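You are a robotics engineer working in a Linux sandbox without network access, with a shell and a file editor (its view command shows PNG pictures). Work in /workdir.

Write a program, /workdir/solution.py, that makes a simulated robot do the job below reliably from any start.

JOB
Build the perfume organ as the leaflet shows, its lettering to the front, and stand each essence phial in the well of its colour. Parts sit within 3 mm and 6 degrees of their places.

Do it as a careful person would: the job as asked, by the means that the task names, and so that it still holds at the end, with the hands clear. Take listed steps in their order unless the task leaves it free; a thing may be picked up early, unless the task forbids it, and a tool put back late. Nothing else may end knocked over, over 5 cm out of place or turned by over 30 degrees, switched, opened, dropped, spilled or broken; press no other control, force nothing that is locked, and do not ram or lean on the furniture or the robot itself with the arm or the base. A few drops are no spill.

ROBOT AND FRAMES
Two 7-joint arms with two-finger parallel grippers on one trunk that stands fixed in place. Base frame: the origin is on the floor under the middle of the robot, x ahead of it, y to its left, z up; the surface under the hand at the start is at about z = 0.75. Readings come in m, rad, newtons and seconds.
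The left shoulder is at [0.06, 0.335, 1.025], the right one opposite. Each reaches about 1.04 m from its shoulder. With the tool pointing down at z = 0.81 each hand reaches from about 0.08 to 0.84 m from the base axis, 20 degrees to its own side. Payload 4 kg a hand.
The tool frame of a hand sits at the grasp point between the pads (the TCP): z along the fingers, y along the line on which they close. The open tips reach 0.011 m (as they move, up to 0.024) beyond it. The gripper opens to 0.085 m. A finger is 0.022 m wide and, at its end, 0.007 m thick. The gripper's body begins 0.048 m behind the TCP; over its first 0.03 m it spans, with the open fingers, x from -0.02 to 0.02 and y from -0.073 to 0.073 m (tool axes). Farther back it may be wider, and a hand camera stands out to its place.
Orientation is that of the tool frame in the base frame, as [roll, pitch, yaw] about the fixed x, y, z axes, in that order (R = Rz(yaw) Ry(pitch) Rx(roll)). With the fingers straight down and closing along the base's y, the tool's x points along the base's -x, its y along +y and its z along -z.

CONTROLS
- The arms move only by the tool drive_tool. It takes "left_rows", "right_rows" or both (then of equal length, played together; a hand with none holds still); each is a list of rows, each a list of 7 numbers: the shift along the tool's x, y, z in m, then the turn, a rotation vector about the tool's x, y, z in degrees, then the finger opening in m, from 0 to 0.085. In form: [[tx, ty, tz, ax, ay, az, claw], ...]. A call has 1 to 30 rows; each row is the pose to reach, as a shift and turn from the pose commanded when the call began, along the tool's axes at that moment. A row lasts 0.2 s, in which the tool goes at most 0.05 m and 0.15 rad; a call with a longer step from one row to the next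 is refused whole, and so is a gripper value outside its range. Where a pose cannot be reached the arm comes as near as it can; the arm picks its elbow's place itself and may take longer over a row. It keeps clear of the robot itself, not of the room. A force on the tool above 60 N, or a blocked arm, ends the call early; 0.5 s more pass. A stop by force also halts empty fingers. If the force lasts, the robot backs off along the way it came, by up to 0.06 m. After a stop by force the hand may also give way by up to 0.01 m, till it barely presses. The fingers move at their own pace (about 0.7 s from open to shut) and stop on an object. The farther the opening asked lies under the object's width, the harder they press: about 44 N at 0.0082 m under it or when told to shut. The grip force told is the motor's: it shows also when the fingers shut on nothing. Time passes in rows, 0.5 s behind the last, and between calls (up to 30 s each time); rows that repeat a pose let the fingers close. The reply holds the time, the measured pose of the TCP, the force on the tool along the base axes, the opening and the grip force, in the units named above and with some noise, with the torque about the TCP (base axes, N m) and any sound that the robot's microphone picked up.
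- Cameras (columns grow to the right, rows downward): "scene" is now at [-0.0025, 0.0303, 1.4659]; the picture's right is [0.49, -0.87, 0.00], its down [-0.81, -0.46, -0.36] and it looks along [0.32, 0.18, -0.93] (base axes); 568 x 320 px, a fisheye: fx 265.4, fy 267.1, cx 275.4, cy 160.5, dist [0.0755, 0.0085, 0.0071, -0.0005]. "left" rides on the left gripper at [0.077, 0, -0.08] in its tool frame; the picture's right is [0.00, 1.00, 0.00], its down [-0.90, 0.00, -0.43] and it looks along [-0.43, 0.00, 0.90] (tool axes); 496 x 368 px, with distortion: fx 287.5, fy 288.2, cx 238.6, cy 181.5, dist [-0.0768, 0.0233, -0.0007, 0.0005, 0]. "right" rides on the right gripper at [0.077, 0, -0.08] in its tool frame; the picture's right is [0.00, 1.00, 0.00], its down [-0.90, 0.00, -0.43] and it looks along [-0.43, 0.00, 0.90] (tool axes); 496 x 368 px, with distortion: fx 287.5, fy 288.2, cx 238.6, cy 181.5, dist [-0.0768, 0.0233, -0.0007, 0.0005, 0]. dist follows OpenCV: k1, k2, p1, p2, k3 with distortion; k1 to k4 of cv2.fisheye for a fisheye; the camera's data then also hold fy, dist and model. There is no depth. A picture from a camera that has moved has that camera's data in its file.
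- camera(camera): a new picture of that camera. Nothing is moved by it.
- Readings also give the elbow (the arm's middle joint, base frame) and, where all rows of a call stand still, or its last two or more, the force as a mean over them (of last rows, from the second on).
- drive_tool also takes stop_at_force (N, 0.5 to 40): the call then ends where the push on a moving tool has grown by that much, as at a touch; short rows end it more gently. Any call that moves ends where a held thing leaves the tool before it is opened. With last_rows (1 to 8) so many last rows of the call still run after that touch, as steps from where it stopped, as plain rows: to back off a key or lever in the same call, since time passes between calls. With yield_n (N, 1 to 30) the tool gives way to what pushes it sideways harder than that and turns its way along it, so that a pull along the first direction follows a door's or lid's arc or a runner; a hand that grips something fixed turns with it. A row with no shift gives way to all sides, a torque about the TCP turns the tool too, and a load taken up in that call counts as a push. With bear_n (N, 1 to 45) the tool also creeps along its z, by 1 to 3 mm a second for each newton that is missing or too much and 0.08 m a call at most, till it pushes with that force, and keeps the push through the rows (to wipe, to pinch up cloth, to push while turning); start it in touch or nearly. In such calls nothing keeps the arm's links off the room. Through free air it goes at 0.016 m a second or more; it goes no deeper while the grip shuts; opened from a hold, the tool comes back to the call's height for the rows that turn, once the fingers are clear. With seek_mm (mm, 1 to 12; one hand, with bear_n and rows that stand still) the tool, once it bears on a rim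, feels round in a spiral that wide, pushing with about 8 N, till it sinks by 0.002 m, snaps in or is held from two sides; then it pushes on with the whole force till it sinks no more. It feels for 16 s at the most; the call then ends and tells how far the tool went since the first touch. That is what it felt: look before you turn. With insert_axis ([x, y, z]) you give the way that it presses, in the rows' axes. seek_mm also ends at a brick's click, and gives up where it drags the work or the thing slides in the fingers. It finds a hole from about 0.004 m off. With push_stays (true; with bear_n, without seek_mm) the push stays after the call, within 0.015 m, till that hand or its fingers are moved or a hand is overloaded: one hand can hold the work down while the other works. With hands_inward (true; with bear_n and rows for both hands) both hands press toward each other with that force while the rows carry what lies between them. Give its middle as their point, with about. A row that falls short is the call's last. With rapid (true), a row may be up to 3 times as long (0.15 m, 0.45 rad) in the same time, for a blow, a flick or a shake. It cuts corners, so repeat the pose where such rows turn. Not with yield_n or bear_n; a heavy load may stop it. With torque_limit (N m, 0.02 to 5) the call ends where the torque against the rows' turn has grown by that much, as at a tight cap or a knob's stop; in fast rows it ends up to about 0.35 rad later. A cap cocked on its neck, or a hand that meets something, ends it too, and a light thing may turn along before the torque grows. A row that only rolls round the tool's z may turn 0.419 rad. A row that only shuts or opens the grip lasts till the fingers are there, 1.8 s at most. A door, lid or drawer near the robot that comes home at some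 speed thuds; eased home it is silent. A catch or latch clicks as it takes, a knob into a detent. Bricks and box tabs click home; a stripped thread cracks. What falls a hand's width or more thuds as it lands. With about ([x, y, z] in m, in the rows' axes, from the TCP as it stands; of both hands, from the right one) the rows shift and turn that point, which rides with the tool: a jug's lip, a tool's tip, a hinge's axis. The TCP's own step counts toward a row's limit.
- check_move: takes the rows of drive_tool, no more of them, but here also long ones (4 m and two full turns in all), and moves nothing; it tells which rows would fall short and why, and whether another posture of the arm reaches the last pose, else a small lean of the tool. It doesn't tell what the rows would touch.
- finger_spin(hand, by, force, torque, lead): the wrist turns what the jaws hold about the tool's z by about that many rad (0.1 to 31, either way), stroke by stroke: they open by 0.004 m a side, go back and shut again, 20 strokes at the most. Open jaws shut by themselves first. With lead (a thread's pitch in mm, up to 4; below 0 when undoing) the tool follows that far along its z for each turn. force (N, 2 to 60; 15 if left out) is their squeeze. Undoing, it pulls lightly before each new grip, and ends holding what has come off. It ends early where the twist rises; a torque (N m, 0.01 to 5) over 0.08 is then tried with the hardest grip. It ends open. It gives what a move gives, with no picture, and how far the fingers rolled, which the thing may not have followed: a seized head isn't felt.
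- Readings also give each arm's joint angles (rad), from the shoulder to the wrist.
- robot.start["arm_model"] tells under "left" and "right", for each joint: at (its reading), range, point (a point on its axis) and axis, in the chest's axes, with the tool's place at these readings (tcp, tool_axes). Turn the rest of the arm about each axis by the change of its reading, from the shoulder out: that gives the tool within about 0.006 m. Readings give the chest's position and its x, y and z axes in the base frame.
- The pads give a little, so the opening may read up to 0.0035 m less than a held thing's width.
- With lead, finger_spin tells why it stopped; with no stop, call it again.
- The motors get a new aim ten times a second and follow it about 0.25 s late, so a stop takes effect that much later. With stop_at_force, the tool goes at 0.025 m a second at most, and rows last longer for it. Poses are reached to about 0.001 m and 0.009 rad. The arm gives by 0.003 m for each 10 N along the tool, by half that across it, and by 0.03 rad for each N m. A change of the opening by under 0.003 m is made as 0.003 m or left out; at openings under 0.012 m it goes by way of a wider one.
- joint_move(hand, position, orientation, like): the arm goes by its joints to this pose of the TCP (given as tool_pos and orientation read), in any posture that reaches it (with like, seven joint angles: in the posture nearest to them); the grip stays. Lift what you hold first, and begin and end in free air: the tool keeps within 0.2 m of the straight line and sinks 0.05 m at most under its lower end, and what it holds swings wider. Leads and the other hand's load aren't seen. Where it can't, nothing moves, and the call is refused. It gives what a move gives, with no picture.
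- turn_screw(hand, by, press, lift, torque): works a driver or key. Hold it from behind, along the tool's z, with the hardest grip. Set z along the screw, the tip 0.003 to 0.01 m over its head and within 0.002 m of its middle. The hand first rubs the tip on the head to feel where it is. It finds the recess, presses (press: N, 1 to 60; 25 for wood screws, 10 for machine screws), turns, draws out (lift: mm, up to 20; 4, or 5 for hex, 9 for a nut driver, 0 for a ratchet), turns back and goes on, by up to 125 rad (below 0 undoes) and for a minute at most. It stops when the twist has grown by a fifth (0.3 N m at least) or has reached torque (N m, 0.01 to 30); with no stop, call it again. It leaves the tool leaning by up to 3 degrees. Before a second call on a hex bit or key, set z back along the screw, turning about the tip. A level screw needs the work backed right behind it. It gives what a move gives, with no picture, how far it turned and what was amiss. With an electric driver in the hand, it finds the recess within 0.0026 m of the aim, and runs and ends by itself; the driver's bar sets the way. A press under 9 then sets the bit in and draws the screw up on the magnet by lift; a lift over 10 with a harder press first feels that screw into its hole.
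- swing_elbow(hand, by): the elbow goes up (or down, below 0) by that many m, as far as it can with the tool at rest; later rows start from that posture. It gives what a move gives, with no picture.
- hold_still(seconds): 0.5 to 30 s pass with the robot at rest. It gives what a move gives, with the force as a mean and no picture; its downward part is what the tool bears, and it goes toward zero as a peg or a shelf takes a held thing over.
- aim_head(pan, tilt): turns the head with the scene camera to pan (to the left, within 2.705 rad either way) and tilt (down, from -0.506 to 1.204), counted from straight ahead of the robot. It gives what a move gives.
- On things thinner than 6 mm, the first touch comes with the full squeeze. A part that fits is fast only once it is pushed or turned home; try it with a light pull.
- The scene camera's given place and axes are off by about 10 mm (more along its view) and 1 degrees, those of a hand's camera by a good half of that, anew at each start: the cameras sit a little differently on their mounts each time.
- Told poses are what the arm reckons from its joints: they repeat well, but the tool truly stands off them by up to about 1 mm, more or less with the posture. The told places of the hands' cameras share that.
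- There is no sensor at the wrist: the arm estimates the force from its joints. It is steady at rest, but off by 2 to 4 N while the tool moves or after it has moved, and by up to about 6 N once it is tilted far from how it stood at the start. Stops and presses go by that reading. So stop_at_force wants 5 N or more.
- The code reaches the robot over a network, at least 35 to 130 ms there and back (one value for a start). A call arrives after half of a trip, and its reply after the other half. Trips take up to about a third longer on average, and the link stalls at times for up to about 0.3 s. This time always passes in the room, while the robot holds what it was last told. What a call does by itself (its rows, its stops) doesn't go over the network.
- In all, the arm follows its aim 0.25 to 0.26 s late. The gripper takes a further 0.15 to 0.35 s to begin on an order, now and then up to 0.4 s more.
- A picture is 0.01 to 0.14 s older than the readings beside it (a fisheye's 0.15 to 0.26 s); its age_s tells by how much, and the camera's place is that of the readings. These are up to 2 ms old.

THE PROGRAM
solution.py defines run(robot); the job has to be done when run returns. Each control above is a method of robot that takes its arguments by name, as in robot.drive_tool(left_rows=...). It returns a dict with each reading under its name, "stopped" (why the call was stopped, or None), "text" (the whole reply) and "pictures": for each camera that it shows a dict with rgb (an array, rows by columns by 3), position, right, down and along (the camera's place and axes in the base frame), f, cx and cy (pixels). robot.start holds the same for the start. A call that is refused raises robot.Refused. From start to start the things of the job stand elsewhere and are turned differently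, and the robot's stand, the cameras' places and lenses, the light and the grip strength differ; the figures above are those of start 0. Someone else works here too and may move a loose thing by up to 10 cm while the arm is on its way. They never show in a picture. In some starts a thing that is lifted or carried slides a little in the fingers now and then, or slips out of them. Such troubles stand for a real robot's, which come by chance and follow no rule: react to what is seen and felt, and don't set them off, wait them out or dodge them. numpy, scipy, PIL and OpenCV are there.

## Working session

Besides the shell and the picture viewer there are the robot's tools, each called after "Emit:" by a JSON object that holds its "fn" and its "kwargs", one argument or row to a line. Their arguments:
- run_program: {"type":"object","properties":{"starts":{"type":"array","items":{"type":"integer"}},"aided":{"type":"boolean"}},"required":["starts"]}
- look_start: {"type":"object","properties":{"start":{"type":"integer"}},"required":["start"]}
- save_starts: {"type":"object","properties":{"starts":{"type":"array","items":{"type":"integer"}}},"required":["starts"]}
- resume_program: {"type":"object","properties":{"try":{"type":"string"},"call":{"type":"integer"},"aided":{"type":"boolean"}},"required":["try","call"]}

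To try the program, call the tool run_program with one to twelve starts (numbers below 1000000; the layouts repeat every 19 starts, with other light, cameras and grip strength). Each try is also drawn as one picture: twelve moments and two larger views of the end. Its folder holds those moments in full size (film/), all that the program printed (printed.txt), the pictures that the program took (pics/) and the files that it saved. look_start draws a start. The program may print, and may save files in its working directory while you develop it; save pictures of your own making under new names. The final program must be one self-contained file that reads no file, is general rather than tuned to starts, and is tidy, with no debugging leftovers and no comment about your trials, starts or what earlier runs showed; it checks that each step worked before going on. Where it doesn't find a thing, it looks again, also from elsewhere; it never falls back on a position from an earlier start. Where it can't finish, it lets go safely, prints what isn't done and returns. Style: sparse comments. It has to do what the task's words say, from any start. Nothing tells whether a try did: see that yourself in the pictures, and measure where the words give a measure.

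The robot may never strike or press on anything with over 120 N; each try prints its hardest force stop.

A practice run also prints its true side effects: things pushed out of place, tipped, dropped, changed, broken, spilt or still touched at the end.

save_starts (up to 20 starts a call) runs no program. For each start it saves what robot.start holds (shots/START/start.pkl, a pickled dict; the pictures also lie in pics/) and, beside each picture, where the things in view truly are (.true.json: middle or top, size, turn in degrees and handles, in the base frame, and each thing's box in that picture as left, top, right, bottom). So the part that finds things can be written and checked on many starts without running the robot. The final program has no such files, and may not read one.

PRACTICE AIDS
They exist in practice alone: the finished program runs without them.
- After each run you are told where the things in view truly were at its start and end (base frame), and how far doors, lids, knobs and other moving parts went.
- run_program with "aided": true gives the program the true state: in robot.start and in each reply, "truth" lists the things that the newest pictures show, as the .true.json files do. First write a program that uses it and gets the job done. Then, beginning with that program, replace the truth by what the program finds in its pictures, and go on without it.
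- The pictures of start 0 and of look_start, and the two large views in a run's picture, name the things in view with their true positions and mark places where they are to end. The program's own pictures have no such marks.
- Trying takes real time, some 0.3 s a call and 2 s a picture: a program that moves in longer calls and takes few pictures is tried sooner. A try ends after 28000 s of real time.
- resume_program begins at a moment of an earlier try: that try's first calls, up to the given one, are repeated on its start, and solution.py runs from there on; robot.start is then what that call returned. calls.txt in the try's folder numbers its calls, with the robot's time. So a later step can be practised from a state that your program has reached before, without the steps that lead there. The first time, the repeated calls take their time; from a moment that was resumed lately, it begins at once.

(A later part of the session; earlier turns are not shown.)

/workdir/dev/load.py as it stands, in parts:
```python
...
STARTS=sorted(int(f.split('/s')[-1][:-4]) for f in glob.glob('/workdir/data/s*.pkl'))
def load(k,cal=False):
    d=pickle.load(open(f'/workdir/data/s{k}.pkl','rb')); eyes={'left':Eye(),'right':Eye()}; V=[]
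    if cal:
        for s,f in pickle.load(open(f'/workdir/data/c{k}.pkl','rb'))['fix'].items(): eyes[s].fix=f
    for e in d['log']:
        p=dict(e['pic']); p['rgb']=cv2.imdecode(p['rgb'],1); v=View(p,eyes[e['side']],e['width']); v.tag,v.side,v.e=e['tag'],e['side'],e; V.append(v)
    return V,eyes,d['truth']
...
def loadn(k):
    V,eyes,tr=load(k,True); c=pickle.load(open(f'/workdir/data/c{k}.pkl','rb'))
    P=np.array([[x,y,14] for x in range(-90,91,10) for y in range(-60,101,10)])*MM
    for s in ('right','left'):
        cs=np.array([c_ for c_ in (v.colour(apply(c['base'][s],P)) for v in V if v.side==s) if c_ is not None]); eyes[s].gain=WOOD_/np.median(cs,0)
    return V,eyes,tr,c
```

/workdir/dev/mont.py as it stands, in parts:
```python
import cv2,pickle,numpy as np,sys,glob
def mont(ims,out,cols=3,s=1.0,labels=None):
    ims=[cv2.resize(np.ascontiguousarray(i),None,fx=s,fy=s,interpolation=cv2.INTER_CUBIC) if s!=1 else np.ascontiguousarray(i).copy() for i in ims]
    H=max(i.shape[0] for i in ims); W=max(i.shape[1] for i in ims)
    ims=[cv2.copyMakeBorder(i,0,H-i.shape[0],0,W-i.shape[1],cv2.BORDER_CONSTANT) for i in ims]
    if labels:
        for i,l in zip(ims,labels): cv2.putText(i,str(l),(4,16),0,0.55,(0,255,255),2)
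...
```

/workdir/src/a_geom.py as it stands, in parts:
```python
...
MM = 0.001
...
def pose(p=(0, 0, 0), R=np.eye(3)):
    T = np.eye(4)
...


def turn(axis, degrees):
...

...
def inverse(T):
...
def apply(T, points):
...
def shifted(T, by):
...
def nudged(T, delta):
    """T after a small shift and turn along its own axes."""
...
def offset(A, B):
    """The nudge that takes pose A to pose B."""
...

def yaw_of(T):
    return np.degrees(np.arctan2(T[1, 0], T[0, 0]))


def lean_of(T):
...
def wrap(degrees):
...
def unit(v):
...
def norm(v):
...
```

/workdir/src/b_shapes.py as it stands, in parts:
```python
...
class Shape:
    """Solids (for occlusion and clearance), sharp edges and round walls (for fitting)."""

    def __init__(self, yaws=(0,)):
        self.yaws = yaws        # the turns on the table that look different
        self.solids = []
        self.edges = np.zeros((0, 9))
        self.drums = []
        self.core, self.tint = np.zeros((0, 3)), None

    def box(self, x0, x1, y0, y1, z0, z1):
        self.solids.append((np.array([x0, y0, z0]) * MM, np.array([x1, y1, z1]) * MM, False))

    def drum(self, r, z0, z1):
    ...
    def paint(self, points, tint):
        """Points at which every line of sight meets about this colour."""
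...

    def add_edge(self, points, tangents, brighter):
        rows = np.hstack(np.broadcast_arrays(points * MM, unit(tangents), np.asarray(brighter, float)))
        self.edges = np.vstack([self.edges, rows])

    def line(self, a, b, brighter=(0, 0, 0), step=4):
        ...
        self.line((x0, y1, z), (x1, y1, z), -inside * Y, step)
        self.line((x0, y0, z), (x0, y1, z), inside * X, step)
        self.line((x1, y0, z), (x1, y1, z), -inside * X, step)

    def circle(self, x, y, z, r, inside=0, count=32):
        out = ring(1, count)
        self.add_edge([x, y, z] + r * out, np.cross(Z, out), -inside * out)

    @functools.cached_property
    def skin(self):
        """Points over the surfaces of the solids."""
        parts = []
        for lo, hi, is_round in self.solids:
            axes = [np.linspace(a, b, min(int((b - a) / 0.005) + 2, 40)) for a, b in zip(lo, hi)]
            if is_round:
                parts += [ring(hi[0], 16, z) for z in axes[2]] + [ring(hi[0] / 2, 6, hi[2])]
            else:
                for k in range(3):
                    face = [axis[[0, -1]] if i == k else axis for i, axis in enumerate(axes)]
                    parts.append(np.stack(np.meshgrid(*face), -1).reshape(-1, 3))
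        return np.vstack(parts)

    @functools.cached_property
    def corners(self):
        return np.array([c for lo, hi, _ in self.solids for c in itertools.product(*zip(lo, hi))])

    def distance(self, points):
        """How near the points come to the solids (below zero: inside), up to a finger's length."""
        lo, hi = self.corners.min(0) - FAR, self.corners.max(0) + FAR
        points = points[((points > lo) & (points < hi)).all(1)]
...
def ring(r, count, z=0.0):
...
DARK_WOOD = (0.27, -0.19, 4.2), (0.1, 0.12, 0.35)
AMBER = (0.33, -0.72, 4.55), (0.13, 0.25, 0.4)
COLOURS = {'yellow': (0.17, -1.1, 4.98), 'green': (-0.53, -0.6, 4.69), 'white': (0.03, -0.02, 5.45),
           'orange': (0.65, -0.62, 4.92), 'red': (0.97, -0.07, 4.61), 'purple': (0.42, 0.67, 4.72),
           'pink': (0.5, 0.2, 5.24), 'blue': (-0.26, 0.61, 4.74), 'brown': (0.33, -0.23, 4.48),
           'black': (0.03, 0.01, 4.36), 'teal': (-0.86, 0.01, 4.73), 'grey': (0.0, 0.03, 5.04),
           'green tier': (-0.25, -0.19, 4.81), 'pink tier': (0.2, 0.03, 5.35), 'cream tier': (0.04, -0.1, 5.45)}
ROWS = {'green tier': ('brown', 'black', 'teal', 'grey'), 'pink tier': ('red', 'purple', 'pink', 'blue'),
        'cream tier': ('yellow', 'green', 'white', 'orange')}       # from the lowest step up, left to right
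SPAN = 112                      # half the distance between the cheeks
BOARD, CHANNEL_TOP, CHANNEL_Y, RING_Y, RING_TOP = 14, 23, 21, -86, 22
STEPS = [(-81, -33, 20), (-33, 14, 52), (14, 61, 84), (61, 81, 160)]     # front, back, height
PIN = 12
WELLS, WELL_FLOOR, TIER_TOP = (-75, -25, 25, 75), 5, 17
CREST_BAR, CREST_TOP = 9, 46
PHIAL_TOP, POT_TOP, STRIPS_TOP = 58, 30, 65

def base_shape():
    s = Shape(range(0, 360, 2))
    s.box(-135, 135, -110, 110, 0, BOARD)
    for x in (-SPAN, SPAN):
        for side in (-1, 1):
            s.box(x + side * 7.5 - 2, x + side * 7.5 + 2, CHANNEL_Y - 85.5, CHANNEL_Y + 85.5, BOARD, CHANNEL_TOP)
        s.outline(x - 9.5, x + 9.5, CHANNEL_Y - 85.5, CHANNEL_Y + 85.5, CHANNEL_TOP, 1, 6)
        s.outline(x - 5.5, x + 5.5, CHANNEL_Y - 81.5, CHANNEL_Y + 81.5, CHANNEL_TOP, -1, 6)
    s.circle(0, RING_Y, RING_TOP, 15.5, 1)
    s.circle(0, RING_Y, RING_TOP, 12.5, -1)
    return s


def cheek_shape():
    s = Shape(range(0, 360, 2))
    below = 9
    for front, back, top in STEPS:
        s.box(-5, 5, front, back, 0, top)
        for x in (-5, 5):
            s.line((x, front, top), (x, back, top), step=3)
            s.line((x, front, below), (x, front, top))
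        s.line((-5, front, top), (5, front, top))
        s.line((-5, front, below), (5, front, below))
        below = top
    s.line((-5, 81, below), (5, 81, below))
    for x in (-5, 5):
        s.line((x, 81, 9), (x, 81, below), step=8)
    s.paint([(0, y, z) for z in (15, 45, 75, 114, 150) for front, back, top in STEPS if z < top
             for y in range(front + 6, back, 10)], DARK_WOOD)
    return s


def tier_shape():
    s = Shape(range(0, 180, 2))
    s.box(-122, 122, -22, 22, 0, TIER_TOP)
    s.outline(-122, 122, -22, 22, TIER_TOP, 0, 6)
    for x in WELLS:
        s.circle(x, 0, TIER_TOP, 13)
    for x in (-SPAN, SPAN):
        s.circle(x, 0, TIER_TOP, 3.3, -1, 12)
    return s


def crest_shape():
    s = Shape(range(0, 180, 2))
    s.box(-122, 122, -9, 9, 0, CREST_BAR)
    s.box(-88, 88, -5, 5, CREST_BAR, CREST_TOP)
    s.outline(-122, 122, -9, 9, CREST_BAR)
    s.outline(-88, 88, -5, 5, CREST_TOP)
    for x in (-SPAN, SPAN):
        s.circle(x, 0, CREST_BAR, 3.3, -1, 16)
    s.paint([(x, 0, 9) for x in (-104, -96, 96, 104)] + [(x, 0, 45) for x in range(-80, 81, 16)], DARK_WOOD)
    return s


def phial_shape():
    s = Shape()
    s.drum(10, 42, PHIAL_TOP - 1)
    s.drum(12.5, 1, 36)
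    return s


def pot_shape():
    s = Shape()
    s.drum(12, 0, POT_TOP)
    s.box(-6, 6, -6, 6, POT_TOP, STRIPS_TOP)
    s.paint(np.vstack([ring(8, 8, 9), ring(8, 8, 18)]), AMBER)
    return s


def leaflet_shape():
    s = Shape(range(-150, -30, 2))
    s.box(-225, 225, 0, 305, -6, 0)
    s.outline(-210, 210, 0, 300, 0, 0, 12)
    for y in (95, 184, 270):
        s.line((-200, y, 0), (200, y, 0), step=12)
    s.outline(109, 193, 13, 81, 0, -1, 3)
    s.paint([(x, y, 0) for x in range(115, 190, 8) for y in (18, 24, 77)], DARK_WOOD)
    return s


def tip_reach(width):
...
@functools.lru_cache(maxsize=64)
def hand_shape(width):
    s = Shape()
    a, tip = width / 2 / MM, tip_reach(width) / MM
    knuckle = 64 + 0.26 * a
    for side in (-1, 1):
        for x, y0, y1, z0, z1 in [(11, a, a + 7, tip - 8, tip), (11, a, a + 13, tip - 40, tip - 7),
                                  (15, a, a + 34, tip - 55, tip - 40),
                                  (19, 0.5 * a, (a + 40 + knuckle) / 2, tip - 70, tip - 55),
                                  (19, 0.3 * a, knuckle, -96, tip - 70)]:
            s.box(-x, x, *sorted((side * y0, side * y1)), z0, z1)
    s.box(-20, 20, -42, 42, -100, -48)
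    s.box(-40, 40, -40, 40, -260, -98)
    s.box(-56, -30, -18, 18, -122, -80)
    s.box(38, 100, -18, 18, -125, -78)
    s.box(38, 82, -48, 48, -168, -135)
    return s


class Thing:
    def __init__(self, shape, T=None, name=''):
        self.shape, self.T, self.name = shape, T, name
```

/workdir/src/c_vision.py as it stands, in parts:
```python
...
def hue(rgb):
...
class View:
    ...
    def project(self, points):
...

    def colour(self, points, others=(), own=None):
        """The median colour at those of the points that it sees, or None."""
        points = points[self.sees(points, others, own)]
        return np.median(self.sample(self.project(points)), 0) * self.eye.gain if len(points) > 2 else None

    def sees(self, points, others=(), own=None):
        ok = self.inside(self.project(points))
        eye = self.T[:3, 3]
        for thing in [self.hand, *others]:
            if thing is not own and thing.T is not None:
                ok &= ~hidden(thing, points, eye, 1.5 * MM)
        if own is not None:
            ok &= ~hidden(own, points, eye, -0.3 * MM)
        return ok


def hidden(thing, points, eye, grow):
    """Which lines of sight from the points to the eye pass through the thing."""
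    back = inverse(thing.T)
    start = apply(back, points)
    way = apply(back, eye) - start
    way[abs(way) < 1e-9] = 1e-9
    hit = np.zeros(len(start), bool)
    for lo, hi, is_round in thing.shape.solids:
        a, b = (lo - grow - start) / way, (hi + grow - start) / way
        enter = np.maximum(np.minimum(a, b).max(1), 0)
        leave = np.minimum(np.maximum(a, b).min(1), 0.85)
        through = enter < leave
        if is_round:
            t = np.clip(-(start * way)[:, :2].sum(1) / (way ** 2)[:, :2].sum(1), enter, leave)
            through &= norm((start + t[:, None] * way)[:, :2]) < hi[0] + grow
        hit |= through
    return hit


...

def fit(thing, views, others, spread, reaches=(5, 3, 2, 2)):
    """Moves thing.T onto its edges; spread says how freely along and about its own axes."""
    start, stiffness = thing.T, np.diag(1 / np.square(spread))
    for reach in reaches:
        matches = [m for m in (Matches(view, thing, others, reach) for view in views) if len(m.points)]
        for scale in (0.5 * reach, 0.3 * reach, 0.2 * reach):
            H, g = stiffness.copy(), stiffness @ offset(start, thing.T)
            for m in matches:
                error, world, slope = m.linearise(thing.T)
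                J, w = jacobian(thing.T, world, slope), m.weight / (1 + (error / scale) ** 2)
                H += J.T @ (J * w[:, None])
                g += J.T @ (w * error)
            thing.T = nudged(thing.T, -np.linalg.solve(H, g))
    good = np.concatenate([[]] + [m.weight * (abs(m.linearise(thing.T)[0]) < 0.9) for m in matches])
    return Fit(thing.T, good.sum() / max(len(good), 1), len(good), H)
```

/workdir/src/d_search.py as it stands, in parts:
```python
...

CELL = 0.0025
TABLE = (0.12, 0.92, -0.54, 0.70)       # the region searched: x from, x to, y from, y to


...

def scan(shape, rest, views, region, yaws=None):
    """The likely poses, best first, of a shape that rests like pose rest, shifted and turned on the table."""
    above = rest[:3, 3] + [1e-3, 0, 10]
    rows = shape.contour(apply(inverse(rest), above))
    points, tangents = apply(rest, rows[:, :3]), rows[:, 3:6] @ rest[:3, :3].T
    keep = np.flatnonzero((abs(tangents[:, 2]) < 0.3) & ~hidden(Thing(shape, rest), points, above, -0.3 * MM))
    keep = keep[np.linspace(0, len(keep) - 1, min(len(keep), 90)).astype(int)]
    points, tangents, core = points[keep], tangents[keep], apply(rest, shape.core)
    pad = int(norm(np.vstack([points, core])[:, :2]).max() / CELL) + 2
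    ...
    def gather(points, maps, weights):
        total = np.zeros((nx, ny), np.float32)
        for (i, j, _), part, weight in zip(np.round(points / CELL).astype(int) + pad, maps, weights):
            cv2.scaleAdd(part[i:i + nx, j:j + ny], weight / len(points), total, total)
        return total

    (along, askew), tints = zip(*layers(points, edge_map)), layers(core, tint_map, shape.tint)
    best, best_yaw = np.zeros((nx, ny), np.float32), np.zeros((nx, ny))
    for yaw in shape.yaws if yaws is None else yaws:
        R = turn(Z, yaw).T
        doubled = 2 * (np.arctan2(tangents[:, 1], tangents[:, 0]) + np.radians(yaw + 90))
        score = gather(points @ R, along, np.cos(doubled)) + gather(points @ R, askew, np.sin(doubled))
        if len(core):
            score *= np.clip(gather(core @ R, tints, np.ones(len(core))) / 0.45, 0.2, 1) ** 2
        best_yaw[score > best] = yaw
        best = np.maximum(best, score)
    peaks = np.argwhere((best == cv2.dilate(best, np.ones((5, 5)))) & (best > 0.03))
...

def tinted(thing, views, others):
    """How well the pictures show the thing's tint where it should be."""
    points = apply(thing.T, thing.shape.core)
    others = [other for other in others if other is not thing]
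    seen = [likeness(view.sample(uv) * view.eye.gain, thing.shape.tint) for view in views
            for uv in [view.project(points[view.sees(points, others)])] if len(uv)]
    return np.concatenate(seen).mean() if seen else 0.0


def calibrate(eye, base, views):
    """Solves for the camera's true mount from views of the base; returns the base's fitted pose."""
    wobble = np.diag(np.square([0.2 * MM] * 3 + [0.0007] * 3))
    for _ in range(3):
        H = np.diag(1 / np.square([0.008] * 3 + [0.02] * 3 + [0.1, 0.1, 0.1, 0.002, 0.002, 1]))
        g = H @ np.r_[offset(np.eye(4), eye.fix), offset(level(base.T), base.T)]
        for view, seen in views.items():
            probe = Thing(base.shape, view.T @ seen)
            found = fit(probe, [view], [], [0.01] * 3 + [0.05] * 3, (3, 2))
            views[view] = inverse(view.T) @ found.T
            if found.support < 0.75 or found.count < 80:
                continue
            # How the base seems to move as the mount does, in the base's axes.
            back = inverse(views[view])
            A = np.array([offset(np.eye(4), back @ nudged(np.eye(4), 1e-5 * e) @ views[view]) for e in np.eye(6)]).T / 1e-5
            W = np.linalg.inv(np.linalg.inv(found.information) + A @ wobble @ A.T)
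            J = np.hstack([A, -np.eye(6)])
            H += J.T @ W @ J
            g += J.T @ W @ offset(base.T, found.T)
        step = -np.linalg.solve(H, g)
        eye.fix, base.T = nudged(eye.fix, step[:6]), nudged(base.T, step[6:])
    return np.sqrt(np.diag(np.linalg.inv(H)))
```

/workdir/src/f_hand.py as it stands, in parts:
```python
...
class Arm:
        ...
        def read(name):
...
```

View /workdir/v/a.png

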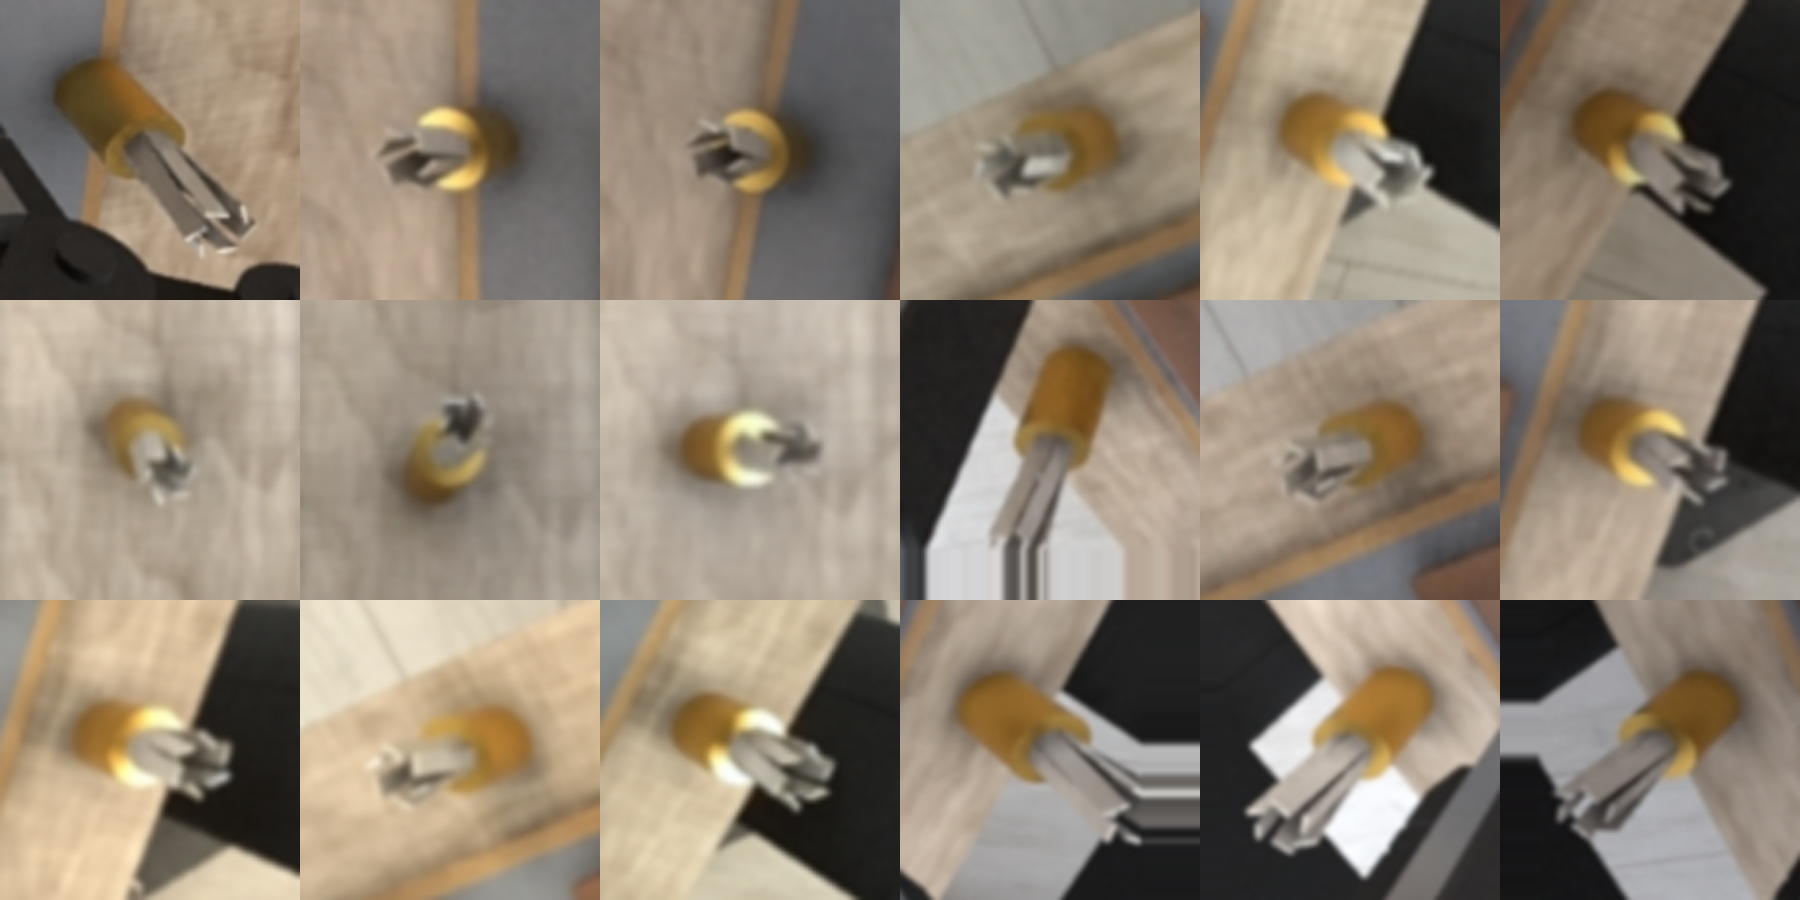

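```bash
cd /workdir; python3 - <<'E'
s=open('src/a_geom.py').read()
s=s.replace('''def yaw_of(T):''','''def adjoint(T):
    """Turns a nudge of pose T into the same nudge told in the frame that T is given in."""
    R = T[:3, :3]
    return np.block([[R, np.cross(T[:3, 3], R.T).T], [0 * R, R]])


def yaw_of(T):''')
open('src/a_geom.py','w').write(s)

s=open('src/b_shapes.py').read()
a=s.index('    def __init__(self, yaws'); b=s.index('    def box(')
s=s[:a]+'''    def __init__(self, period, least):
        self.period = period    # after how many degrees round its upright it looks the same
        self.least = least      # the support from which a fit counts
        self.rests = [np.eye(4)]
        self.solids, self.drums, self.marks = [], [], []
        self.edges, self.core, self.tint = np.zeros((0, 9)), np.zeros((0, 3)), None

'''+s[b:]
s=s.replace('''    def add_edge(''','''    def mark(self, points):
        """Points whose colour tells which part it is and which way round."""
        self.marks.append(np.array(points) * MM)

    def lies(self, R):
        self.rests.append(pose(-Z * (self.skin @ R[2]).min(), R))

    def add_edge(''')
s=s.replace('''    @functools.cached_property
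    def corners(self):''','''    @functools.cached_property
    def inner(self):
        """Points well inside the solids."""
        grids = [np.meshgrid(*[np.linspace(a, b, 2 * int((b - a) / 0.012) + 3)[1:-1] for a, b in zip(lo, hi)])
                 for lo, hi, _ in self.solids]
        return np.vstack([np.stack(grid, -1).reshape(-1, 3) for grid in grids])

    @functools.cached_property
    def ball(self):
        middle = (self.corners.min(0) + self.corners.max(0)) / 2
        return middle, norm(self.corners - middle).max()

    @functools.cached_property
    def corners(self):''')
s=s.replace('''def base_shape():
    s = Shape(range(0, 360, 2))''','''def base_shape():
    s = Shape(360, 0.7)''')
s=s.replace('''    s.circle(0, RING_Y, RING_TOP, 15.5, 1)
''','''    s.box(-15.5, 15.5, RING_Y - 15.5, RING_Y + 15.5, BOARD, RING_TOP)
    s.circle(0, RING_Y, RING_TOP, 15.5, 1)
''')
s=s.replace('''def cheek_shape():
    s = Shape(range(0, 360, 2))''','''def cheek_shape():
    s = Shape(360, 0.52)''')
s=s.replace('''        s.box(-5, 5, front, back, 0, top)
''','''        s.box(-5, 5, front, back, 0, top)
        s.box(-2, 2, (front + back) / 2 - 2, (front + back) / 2 + 2, top, top + PIN)
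''')
s=s.replace('''             for y in range(front + 6, back, 10)], DARK_WOOD)
''','''             for y in range(front + 6, back, 10)], DARK_WOOD)
    s.mark(s.core / MM)
    for side in (-90, 90):
        s.lies(turn(Y, side))
''')
s=s.replace('''def tier_shape():
    s = Shape(range(0, 180, 2))''','''def tier_shape():
    s = Shape(180, 0.65)''')
s=s.replace('''    for x in WELLS:
        s.circle(x, 0, TIER_TOP, 13)
''','''    s.mark([(x, y, TIER_TOP - 1) for x in (-98, -50, 0, 50, 98) for y in (-12, 0, 12)])
    for x in WELLS:
        s.circle(x, 0, TIER_TOP, 13)
        s.mark(ring(3, 8, 11) + x * X)
''')
s=s.replace('''def crest_shape():
    s = Shape(range(0, 180, 2))''','''def crest_shape():
    s = Shape(180, 0.55)''')
s=s.replace('''        s.circle(x, 0, CREST_BAR, 3.3, -1, 16)
''','''        s.circle(x, 0, CREST_BAR, 3.3, -1, 16)
    for side in (-1, 1):
        s.line((-122, 9 * side, 0), (122, 9 * side, 0), step=8)
        for end in (-1, 1):
            s.line((122 * end, 9 * side, 0), (122 * end, 9 * side, CREST_BAR))
            s.line((88 * end, 5 * side, CREST_BAR), (88 * end, 5 * side, CREST_TOP))
        s.mark([(x, 5.5 * side, z) for x in range(-72, 73, 12) for z in (19, 26, 33)])
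''')
s=s.replace('''[(x, 0, 45) for x in range(-80, 81, 16)], DARK_WOOD)
''','''[(x, 0, 45) for x in range(-80, 81, 16)], DARK_WOOD)
    s.lies(turn(X, 96))
''')
s=s.replace('''def phial_shape():
    s = Shape()''','''def phial_shape():
    s = Shape(0, 0.52)''')
s=s.replace('''    s.drum(12.5, 1, 36)
''','''    s.drum(12.5, 0.5, 36)
    s.mark(ring(2.5, 8, PHIAL_TOP - 4))
    s.lies(turn(X, 90))
''')
s=s.replace('''def pot_shape():
    s = Shape()''','''def pot_shape():
    s = Shape(0, 0.6)''')
s=s.replace('''    s.box(-6, 6, -6, 6, POT_TOP, STRIPS_TOP)
    s.paint(np.vstack([ring(8, 8, 9), ring(8, 8, 18)]), AMBER)
''','''    s.box(-7, 7, -7, 7, POT_TOP, STRIPS_TOP)
    s.paint(np.vstack([ring(8, 8, 9), ring(8, 8, 18)]), AMBER)
    s.mark(s.core / MM)
    s.lies(turn(X, 90))
''')
s=s.replace('''def leaflet_shape():
    s = Shape(range(-150, -30, 2))''','''def leaflet_shape():
    s = Shape(360, 0.55)''')
s=s.replace('''for y in (18, 24, 77)], DARK_WOOD)
''','''for y in (18, 24, 77)], DARK_WOOD)
    s.mark(s.core / MM)
    s.rests = [pose(R=turn(X, 60))]
''')
s=s.replace('''def hand_shape(width):
    s = Shape()''','''def hand_shape(width):
    s = Shape(360, 0)''')
s=s.replace('''        self.shape, self.T, self.name = shape, T, name''','''        self.shape, self.T, self.name = shape, T, name

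    @property
    def middle(self):
        return apply(self.T, self.shape.ball[0])

    def distance(self, points):
        return self.shape.distance(apply(inverse(self.T), points))

    def clashes(self, others):
        inner = apply(self.T, self.shape.inner)
        return any(other.distance(inner) < 0 for other in others)''')
open('src/b_shapes.py','w').write(s)

s=open('src/c_vision.py').read()
a=s.index('    def sees('); b=s.index('def hidden')
s=s[:a]+'''    def sees(self, points, others=(), own=None):
        ok = self.inside(self.project(points))
        if not ok.any():
            return ok
        eye, inside = self.T[:3, 3], points[ok]
        middle = inside.mean(0)
        way, girth = unit(eye - middle), norm(inside - middle).max()
        covered = hidden(own, inside, eye, -0.3 * MM) if own else np.zeros(len(inside), bool)
        for thing in [self.hand, *others]:
            if thing is not own and norm(np.cross(thing.middle - eye, way)) < girth + thing.shape.ball[1]:
                covered |= hidden(thing, inside, eye, 1.5 * MM)
        ok[ok] = ~covered
        return ok


'''+s[b:]
s=s.replace('''def fit(thing, views, others, spread, reaches=(5, 3, 2, 2)):
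    """Moves thing.T onto its edges; spread says how freely along and about its own axes."""
    start, stiffness = thing.T, np.diag(1 / np.square(spread))
''','''def fit(shape, start, views, others, spread, frame=None, reaches=(5, 3, 2, 2)):
    """Moves a shape onto its edges; spread says how freely, along and about the axes of frame or the base's."""
    thing = Thing(shape, start)
    A = adjoint(inverse(pose(start[:3, 3]) if frame is None else frame) @ start)
    stiffness = A.T @ np.diag(1 / np.square(spread)) @ A
    views = [view for view in views if view.inside(view.project(apply(start, shape.inner))).any()]
''')
open('src/c_vision.py','w').write(s)

s=open('src/d_search.py').read()
s=s.replace("def scan(shape, rest, views, region, yaws=None):","def scan(shape, rest, views, region, yaws):")
s=s.replace("for yaw in shape.yaws if yaws is None else yaws:","for yaw in yaws:")
a=s.index('def tinted'); b=s.index('def calibrate')
s=s[:a]+'''def colours(thing, views, others):
    """The hue at each of the thing's marks, or NaN where no picture shows it."""
    found = []
    for points in thing.shape.marks:
        own = thing if thing.shape.distance(points) > 0 else None
        seen = [view.colour(apply(thing.T, points), others, own) for view in views]
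        seen = [colour for colour in seen if colour is not None]
        found.append(np.median(hue(seen), 0) if seen else [np.nan] * 3)
    return np.reshape(found, (-1, 3))


'''+s[b:]
s=s.replace('''            probe = Thing(base.shape, view.T @ seen)
            found = fit(probe, [view], [], [0.01] * 3 + [0.05] * 3, (3, 2))
''','''            found = fit(base.shape, view.T @ seen, [view], [], LOOSE, reaches=(3, 2))
''')
s=s.replace('''            back = inverse(views[view])
            A = np.array([offset(np.eye(4), back @ nudged(np.eye(4), 1e-5 * e) @ views[view]) for e in np.eye(6)]).T / 1e-5
''','''            A = adjoint(inverse(views[view]))
''')
s=s.replace("    return np.sqrt(np.diag(np.linalg.inv(H)))\n","")
s=s.replace("""; returns the base's fitted pose.""",""", and for the base's pose.""")
s=s.replace("CELL = 0.0025\n","CELL = 0.0025\nLOOSE = (0.01, 0.01, 0.006, 0.05, 0.05, 0.05)\n")
open('src/d_search.py','w').write(s)
E
git -C /workdir init -q 2>/dev/null; mv src/e_arm.py src/f_joints.py; mv src/f_hand.py src/g_arm.py
cat > src/e_scene.py <<'E'

# ---------------------------------------------------------------- what stands where

BASE, CHEEK, TIER, CREST = base_shape(), cheek_shape(), tier_shape(), crest_shape()
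PHIAL, POT, LEAFLET = phial_shape(), pot_shape(), leaflet_shape()
HALF_TURN = pose(R=turn(Z, 180))
MAT = 0.009                     # how far the mat under the base stands above the table


class Part(Thing):
    """A thing of the job: the hues of its marks, and its seat on another part."""

    def __init__(self, name, shape, hues=(), on=None, seat=(0, 0, 0)):
        super().__init__(shape, None, name)
        self.hues, self.on, self.seat = np.reshape(hues, (-1, 3)), on, pose(np.array(seat) * MM)
        self.placed = False

    @property
    def home(self):
        return self.on.T @ self.seat

    def mismatch(self, hues):
        """How far these hues are from the part's own; about 1 is usual."""
        costs = np.minimum((((hues - self.hues) / (0.13, 0.15, 0.3)) ** 2).mean(1), 12)
        return np.nanmean(costs) if np.isfinite(costs).any() else 3.0 * len(costs)


class Scene:
    def __init__(self):
        self.level = 0.759
        self.base, self.leaflet = Part('base', BASE), Part('leaflet', LEAFLET, [DARK_WOOD[0]])
        seats = [(0, CHANNEL_Y + (front + back) / 2, BOARD + top) for front, back, top in STEPS]
        cheeks = [Part(f'{side} cheek', CHEEK, [DARK_WOOD[0]], self.base, (x, CHANNEL_Y, BOARD))
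                  for side, x in (('left', -SPAN), ('right', SPAN))]
        tiers = [Part(name, TIER, [COLOURS[name]] + [COLOURS[well] - 0.6 * Z for well in wells], self.base, seat)
                 for (name, wells), seat in zip(ROWS.items(), seats)]
        crest = Part('crest', CREST, [PLATE, DARK_WOOD[0]], self.base, seats[3])
        phials = [Part(f'{well} phial', PHIAL, [COLOURS[well]], tier, (x, 0, WELL_FLOOR))
                  for tier in tiers[::-1] for x, well in zip(WELLS, ROWS[tier.name])]
        pot = Part('strip pot', POT, [AMBER[0]], self.base, (0, RING_Y, BOARD))
        self.parts = [*cheeks, *tiers, crest, *phials, pot]
        self.things = [self.base, self.leaflet, *self.parts]

    def known(self, *but):
        return [thing for thing in self.things if thing.T is not None and thing not in but]

    def missing(self):
        return [thing for thing in self.things if thing.T is None]

    def put(self, thing, T):
        """Gives a thing a new pose; what is seated on it goes along."""
        for part in self.parts:
            if part.on is thing and part.placed:
                self.put(part, T @ inverse(thing.T) @ part.T)
        thing.T = T

    def search(self, views, region=TABLE):
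        """Looks for all missing things: first as they should stand, then as they may lie."""
        for k in range(3):
            for shape in (BASE, LEAFLET, CHEEK, TIER, CREST, PHIAL, POT):
                wanted = [thing for thing in self.missing() if thing.shape is shape]
                if wanted and k < len(shape.rests):
                    self.name(wanted, self.candidates(shape, k, len(wanted), views, region), views)

    def candidates(self, shape, k, wanted, views, region):
        known = self.known()
        yaws = range(0, 360, 6 if shape.period == 0 else 2) if k else range(0, max(shape.period, 1), 2)
        poses = scan(shape, shifted(shape.rests[k], Z * (self.level - MAT / 2)), views, region, yaws)
        fits = []
        for T in itertools.islice((T for T in poses if not Thing(shape, T).clashes(known)), wanted + 6):
            tries = [fit(shape, shifted(T, Z * up), views, known, LOOSE) for up in (-MAT / 2, MAT / 2)]
            fits.append(max(tries, key=lambda f: f.support))
        chosen = []
        for found in sorted(fits, key=lambda f: (0.4 - f.support) * f.count):
            thing = Thing(shape, found.T)
            if found.support > shape.least and found.count > 30 and not thing.clashes(known + chosen):
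                chosen.append(thing)
        return chosen

    def name(self, wanted, chosen, views):
        """Tells by the colours which candidate is which part, and which way round."""
        costs, poses = np.zeros((len(wanted), len(chosen))), {}
        for j, thing in enumerate(chosen):
            others = self.known() + chosen[:j] + chosen[j + 1:]
            ways = [thing.T, thing.T @ HALF_TURN][:1 + (thing.shape.period == 180)]
            hues = [colours(Thing(thing.shape, T), views, others) for T in ways]
            for i, part in enumerate(wanted):
                cost = [part.mismatch(seen) for seen in hues]
                costs[i, j], poses[i, j] = min(cost), ways[np.argmin(cost)]
        for i, j in zip(*linear_sum_assignment(np.minimum(costs, 2.5) + 0.1 * np.arange(len(chosen)))):
            self.cost = getattr(self, 'cost', {}); self.cost[wanted[i].name] = costs[i, j]
            if costs[i, j] < 2.5:
                wanted[i].T = poses[i, j]
E
sed -i "s/^AMBER = /PLATE = (-0.1, -0.1, 3.9)\nAMBER = /" src/b_shapes.py
cat > dev/t_search.py <<'E'
exec(open('dev/load.py').read())
for k in [int(a) for a in sys.argv[1:]] or STARTS:
    V,eyes,tr,c=loadn(k); views=[v for v in V if v.tag!='close']
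    S=Scene(); S.base.T=c['base']['right']; t0=time.time(); S.search(views)
    o=[]
    for p in S.known():
        m=[t for t in tr.values() if t['name'].split()[0]==p.name.split()[0] and t['name'].split()[-1]==p.name.split()[-1] or 'cheek' in t['name'] and 'cheek' in p.name]
        if m:
            e=min(norm(np.array(t['centre'][:2])-p.middle[:2]) for t in m); dy=wrap(yaw_of(p.T)-m[0]['yaw']) if p.shape.period else 0
            if e>.003 or abs(dy)>2: o.append('%s e%.0f dy%.0f'%(p.name,e*1000,dy))
    cr=S.parts[5]; hs=colours(cr,views,S.known(cr)) if cr.T is not None else None
    print(k,'%.0fs'%(time.time()-t0),'missing',[p.name for p in S.missing()],'bad',o,{n:round(float(x),1) for n,x in S.cost.items() if x>1},'crest',hs.ravel() if hs is not None else None,cr.T is not None and (int(yaw_of(cr.T)),int(lean_of(cr.T))),flush=True)
    pickle.dump({p.name:p.T for p in S.things},open(f'data/w{k}.pkl','wb'))
E
export OMP_NUM_THREADS=1; (python3 dev/t_search.py 19 22 30 39 40 42 44 > v/o1.txt 2>&1 &  python3 dev/t_search.py 46 47 48 50 51 52 54 56 > v/o2.txt 2>&1; wait); cat v/o1.txt v/o2.txt
```

```text
19 30s missing ['cream tier'] bad [] {'cream tier': 2.8} crest [-0.05 -0.17  4.11  0.23 -0.12  4.47] (-84, 0)
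22 30s missing [] bad [] {} crest [-0.03 -0.15  4.15   nan   nan   nan] (-90, 0)
30 30s missing [] bad [] {} crest [-0.03 -0.15  4.24  0.22 -0.11  4.49] (-89, 0)
39 31s missing [] bad [] {'yellow phial': 1.4} crest [-0.04 -0.15  4.26  0.21 -0.12  4.42] (-90, 0)
40 29s missing [] bad [] {'cream tier': 1.9} crest [-0.01 -0.14  4.12  0.21 -0.12  4.39] (-95, 0)
42 37s missing [] bad ['left cheek e4 dy0', 'right cheek e3 dy0'] {} crest [  nan   nan   nan  0.23 -0.13  4.55] (89, 94)
44 30s missing [] bad [] {} crest [-0.03 -0.17  4.19  0.23 -0.13  4.34] (-89, 0)
46 29s missing [] bad [] {} crest [-0.   -0.11  4.46  0.33 -0.17  3.92] (79, 0)
47 28s missing [] bad [] {} crest [-0.04 -0.17  4.23  0.19 -0.1   4.45] (-89, 0)
48 31s missing [] bad [] {} crest [-0.03 -0.16  4.14  0.16 -0.07  4.52] (-89, 0)
50 30s missing [] bad [] {'cream tier': 1.1} crest [ 0.01 -0.14  4.09  0.21 -0.1   4.47] (-91, 0)
51 29s missing [] bad [] {} crest [-0.06 -0.17  4.21  0.19 -0.13  4.45] (-90, 0)
52 30s missing [] bad [] {'pink tier': 1.3, 'crest': 1.4} crest [ 0.2  -0.16  4.4   0.3  -0.21  4.06] (89, 0)
54 30s missing [] bad [] {} crest [-0.08 -0.15  4.14  0.19 -0.09  4.39] (-89, 0)
56 29s missing [] bad [] {} crest [ 0.   -0.15  4.2   0.19 -0.09  4.41] (-88, 0)
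```

```bash
cd /workdir; python3 - <<'E'
s=open('src/b_shapes.py').read()
s=s.replace('''    def mark(self, points):
        """Points whose colour tells which part it is and which way round."""
        self.marks.append(np.array(points) * MM)''','''    def mark(self, points, facing=Z, within=180):
        """Points whose colour, seen from about this side, tells which part it is and which way round."""
        self.marks.append((np.array(points) * MM, facing, np.cos(np.radians(within))))''')
s=s.replace("s.mark(ring(3, 8, 11) + x * X)","s.mark(ring(3, 8, 9) + x * X, Z, 32)")
s=s.replace("s.mark([(x, 5.5 * side, z) for x in range(-72, 73, 12) for z in (19, 26, 33)])","s.mark([(x, 5 * side, z) for x in range(-72, 73, 12) for z in (21, 26, 31)], side * Y, 76)")
s=s.replace("PLATE = (-0.1, -0.1, 3.9)","PLATE, CREST_BACK = (-0.04, -0.15, 4.2), (0.22, -0.12, 4.35)")
open('src/b_shapes.py','w').write(s)
s=open('src/e_scene.py').read()
s=s.replace("[PLATE, DARK_WOOD[0]]","[PLATE, CREST_BACK]")
open('src/e_scene.py','w').write(s)
s=open('src/d_search.py').read()
s=s.replace('''    for points in thing.shape.marks:
        own = thing if thing.shape.distance(points) > 0 else None
        seen = [view.colour(apply(thing.T, points), others, own) for view in views]
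''','''    for points, facing, least in thing.shape.marks:
        points, facing = apply(thing.T, points), thing.T[:3, :3] @ facing
        seen = [view.colour(points, others) for view in views if unit(view.T[:3, 3] - points.mean(0)) @ facing >= least]
''')
open('src/d_search.py','w').write(s)
s=open('src/c_vision.py').read()
s=s.replace('''    def colour(self, points, others=(), own=None):''','''    def colour(self, points, others=()):''').replace("points = points[self.sees(points, others, own)]","points = points[self.sees(points, others)]")
open('src/c_vision.py','w').write(s)
E
cat >> dev/load.py <<'E'
def world(k):
    S=Scene(); w=pickle.load(open(f'/workdir/data/w{k}.pkl','rb'))
    for p in S.things: p.T=w[p.name]
    return S
E
python3 - <<'E'
exec(open('dev/load.py').read())
H={}
for k in STARTS:
    V,eyes,tr,c=loadn(k); views=[v for v in V if v.tag!='close']; S=world(k); o=[]
    for p in S.parts[2:6]:
        if p.T is not None:
            h=colours(p,views,S.known(p)); H.setdefault(p.name,[]).append(h-p.hues); o.append('%.1f/%.1f'%(p.mismatch(h),p.mismatch(colours(Thing(p.shape,p.T@HALF_TURN),views,S.known(p)))))
    es=[]
    for p in S.parts[:2]:
        t=min((t for t in tr.values() if 'cheek' in t['name']),key=lambda t:norm(np.array(t['centre'])-p.middle))
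        f=fit(CHEEK,p.T,[v for v in views if v.side=='right'],S.known(p),LOOSE); q=Thing(CHEEK,f.T)
        es.append(np.r_[(q.middle-t['centre'])*1000,lean_of(f.T),f.support].round(1))
    print(k,*o,*es)
for n,h in H.items(): print(n,np.nanmean(h,0).ravel(),np.nanstd(h,0).ravel())
E
```

```text
19 0.2/5.7 0.1/6.4 0.1/2.1 [ 0.6 -0.4 -0.3  0.8  0.7] [ 0.5 -0.6 -0.4  0.9  0.8]
22 0.2/5.8 0.1/6.3 0.1/7.5 0.0/1.7 [-0.2 -0.4  0.2  0.6  0.7] [-0.1 -0.7  0.1  0.4  0.8]
30 0.2/5.9 0.1/6.4 0.1/7.3 0.0/1.9 [ 0.3 -0.5 -1.2  1.2  0.8] [-0.2  0.4 -0.5  0.7  0.9]
39 0.2/5.7 0.2/6.4 0.2/7.3 0.0/1.8 [-0.5 -1.  -1.2  1.3  0.8] [-1.1  0.3 -0.1  0.4  0.8]
40 0.2/6.0 0.1/6.5 0.1/0.1 0.1/2.2 [ 1.4 -1.3 -1.6  0.9  0.7] [ 1.5 -1.1 -1.4  0.7  0.8]
42 0.2/5.9 0.1/6.4 0.2/7.5 0.1/1.9 [ 1.2 -3.2 -2.4  1.1  0.7] [ 1.4 -2.9 -2.4  0.9  0.8]
44 0.2/5.9 0.1/6.4 0.1/7.5 0.1/2.2 [ 1.  -0.7 -1.3  1.3  0.7] [ 1.6 -0.5 -0.3  0.3  0.7]
46 0.1/6.2 0.1/6.4 0.1/7.8 1.4/3.6 [-1.3 -0.3  0.5  0.6  0.8] [-1.5 -0.6  0.5  0.8  0.8]
47 0.2/5.7 0.1/6.4 0.2/7.4 0.0/1.6 [-0.2 -1.9 -1.   1.   0.8] [-0.4 -1.1 -0.9  0.7  0.8]
48 0.3/6.0 0.2/6.4 0.2/7.3 0.1/2.1 [ 0.8  0.6 -0.8  0.6  0.7] [ 0.   0.7 -0.2  0.7  0.6]
50 0.2/5.8 0.1/6.3 0.2/7.5 0.4/2.9 [ 0.  -1.4 -1.2  0.9  0.8] [-0.  -1.5 -1.3  0.8  0.7]
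51 0.1/6.2 0.1/6.4 0.2/7.7 0.1/2.1 [-1.2  2.1  0.9  1.1  0.7] [-0.9  1.2  0.   0.9  0.8]
52 0.3/6.1 0.2/6.4 0.2/7.7 0.7/2.9 [-0.9 -1.3  0.2  0.7  0.8] [-0.8 -1.5  0.2  0.7  0.8]
54 0.2/6.4 0.1/6.6 0.1/7.8 0.1/2.4 [-0.5 -0.9  0.3  1.   0.7] [-0.5 -1.1  0.3  1.   0.7]
56 0.2/5.8 0.1/6.5 0.1/7.7 0.0/1.9 [-0.8 -0.6 -1.2  1.   0.7] [-0.7 -0.1 -0.8  1.1  0.7]
green tier [ 0.   -0.    0.   -0.05  0.05 -0.   -0.01 -0.01 -0.1   0.18 -0.   -0.   -0.   -0.02 -0.08] [0.01 0.01 0.03 0.01 0.02 0.12 0.02 0.01 0.11 0.03 0.02 0.07 0.01 0.01 0.05]
pink tier [ 0.   -0.   -0.01 -0.08  0.04 -0.01 -0.03 -0.06  0.01  0.05  0.   -0.08  0.06 -0.03 -0.01] [0.01 0.01 0.03 0.03 0.01 0.08 0.01 0.03 0.08 0.01 0.01 0.07 0.02 0.02 0.06]
crest [-0.04 -0.01 -0.07  0.08 -0.06 -0.21] [0.02 0.01 0.09 0.05 0.05 0.3 ]
cream tier [ 0.01 -0.01 -0.01  0.04  0.13 -0.01  0.08  0.04 -0.02  0.02 -0.03  0.01 -0.02  0.08 -0.04] [0.02 0.02 0.04 0.01 0.03 0.09 0.04 0.02 0.09 0.01 0.02 0.09 0.02 0.02 0.06]
```

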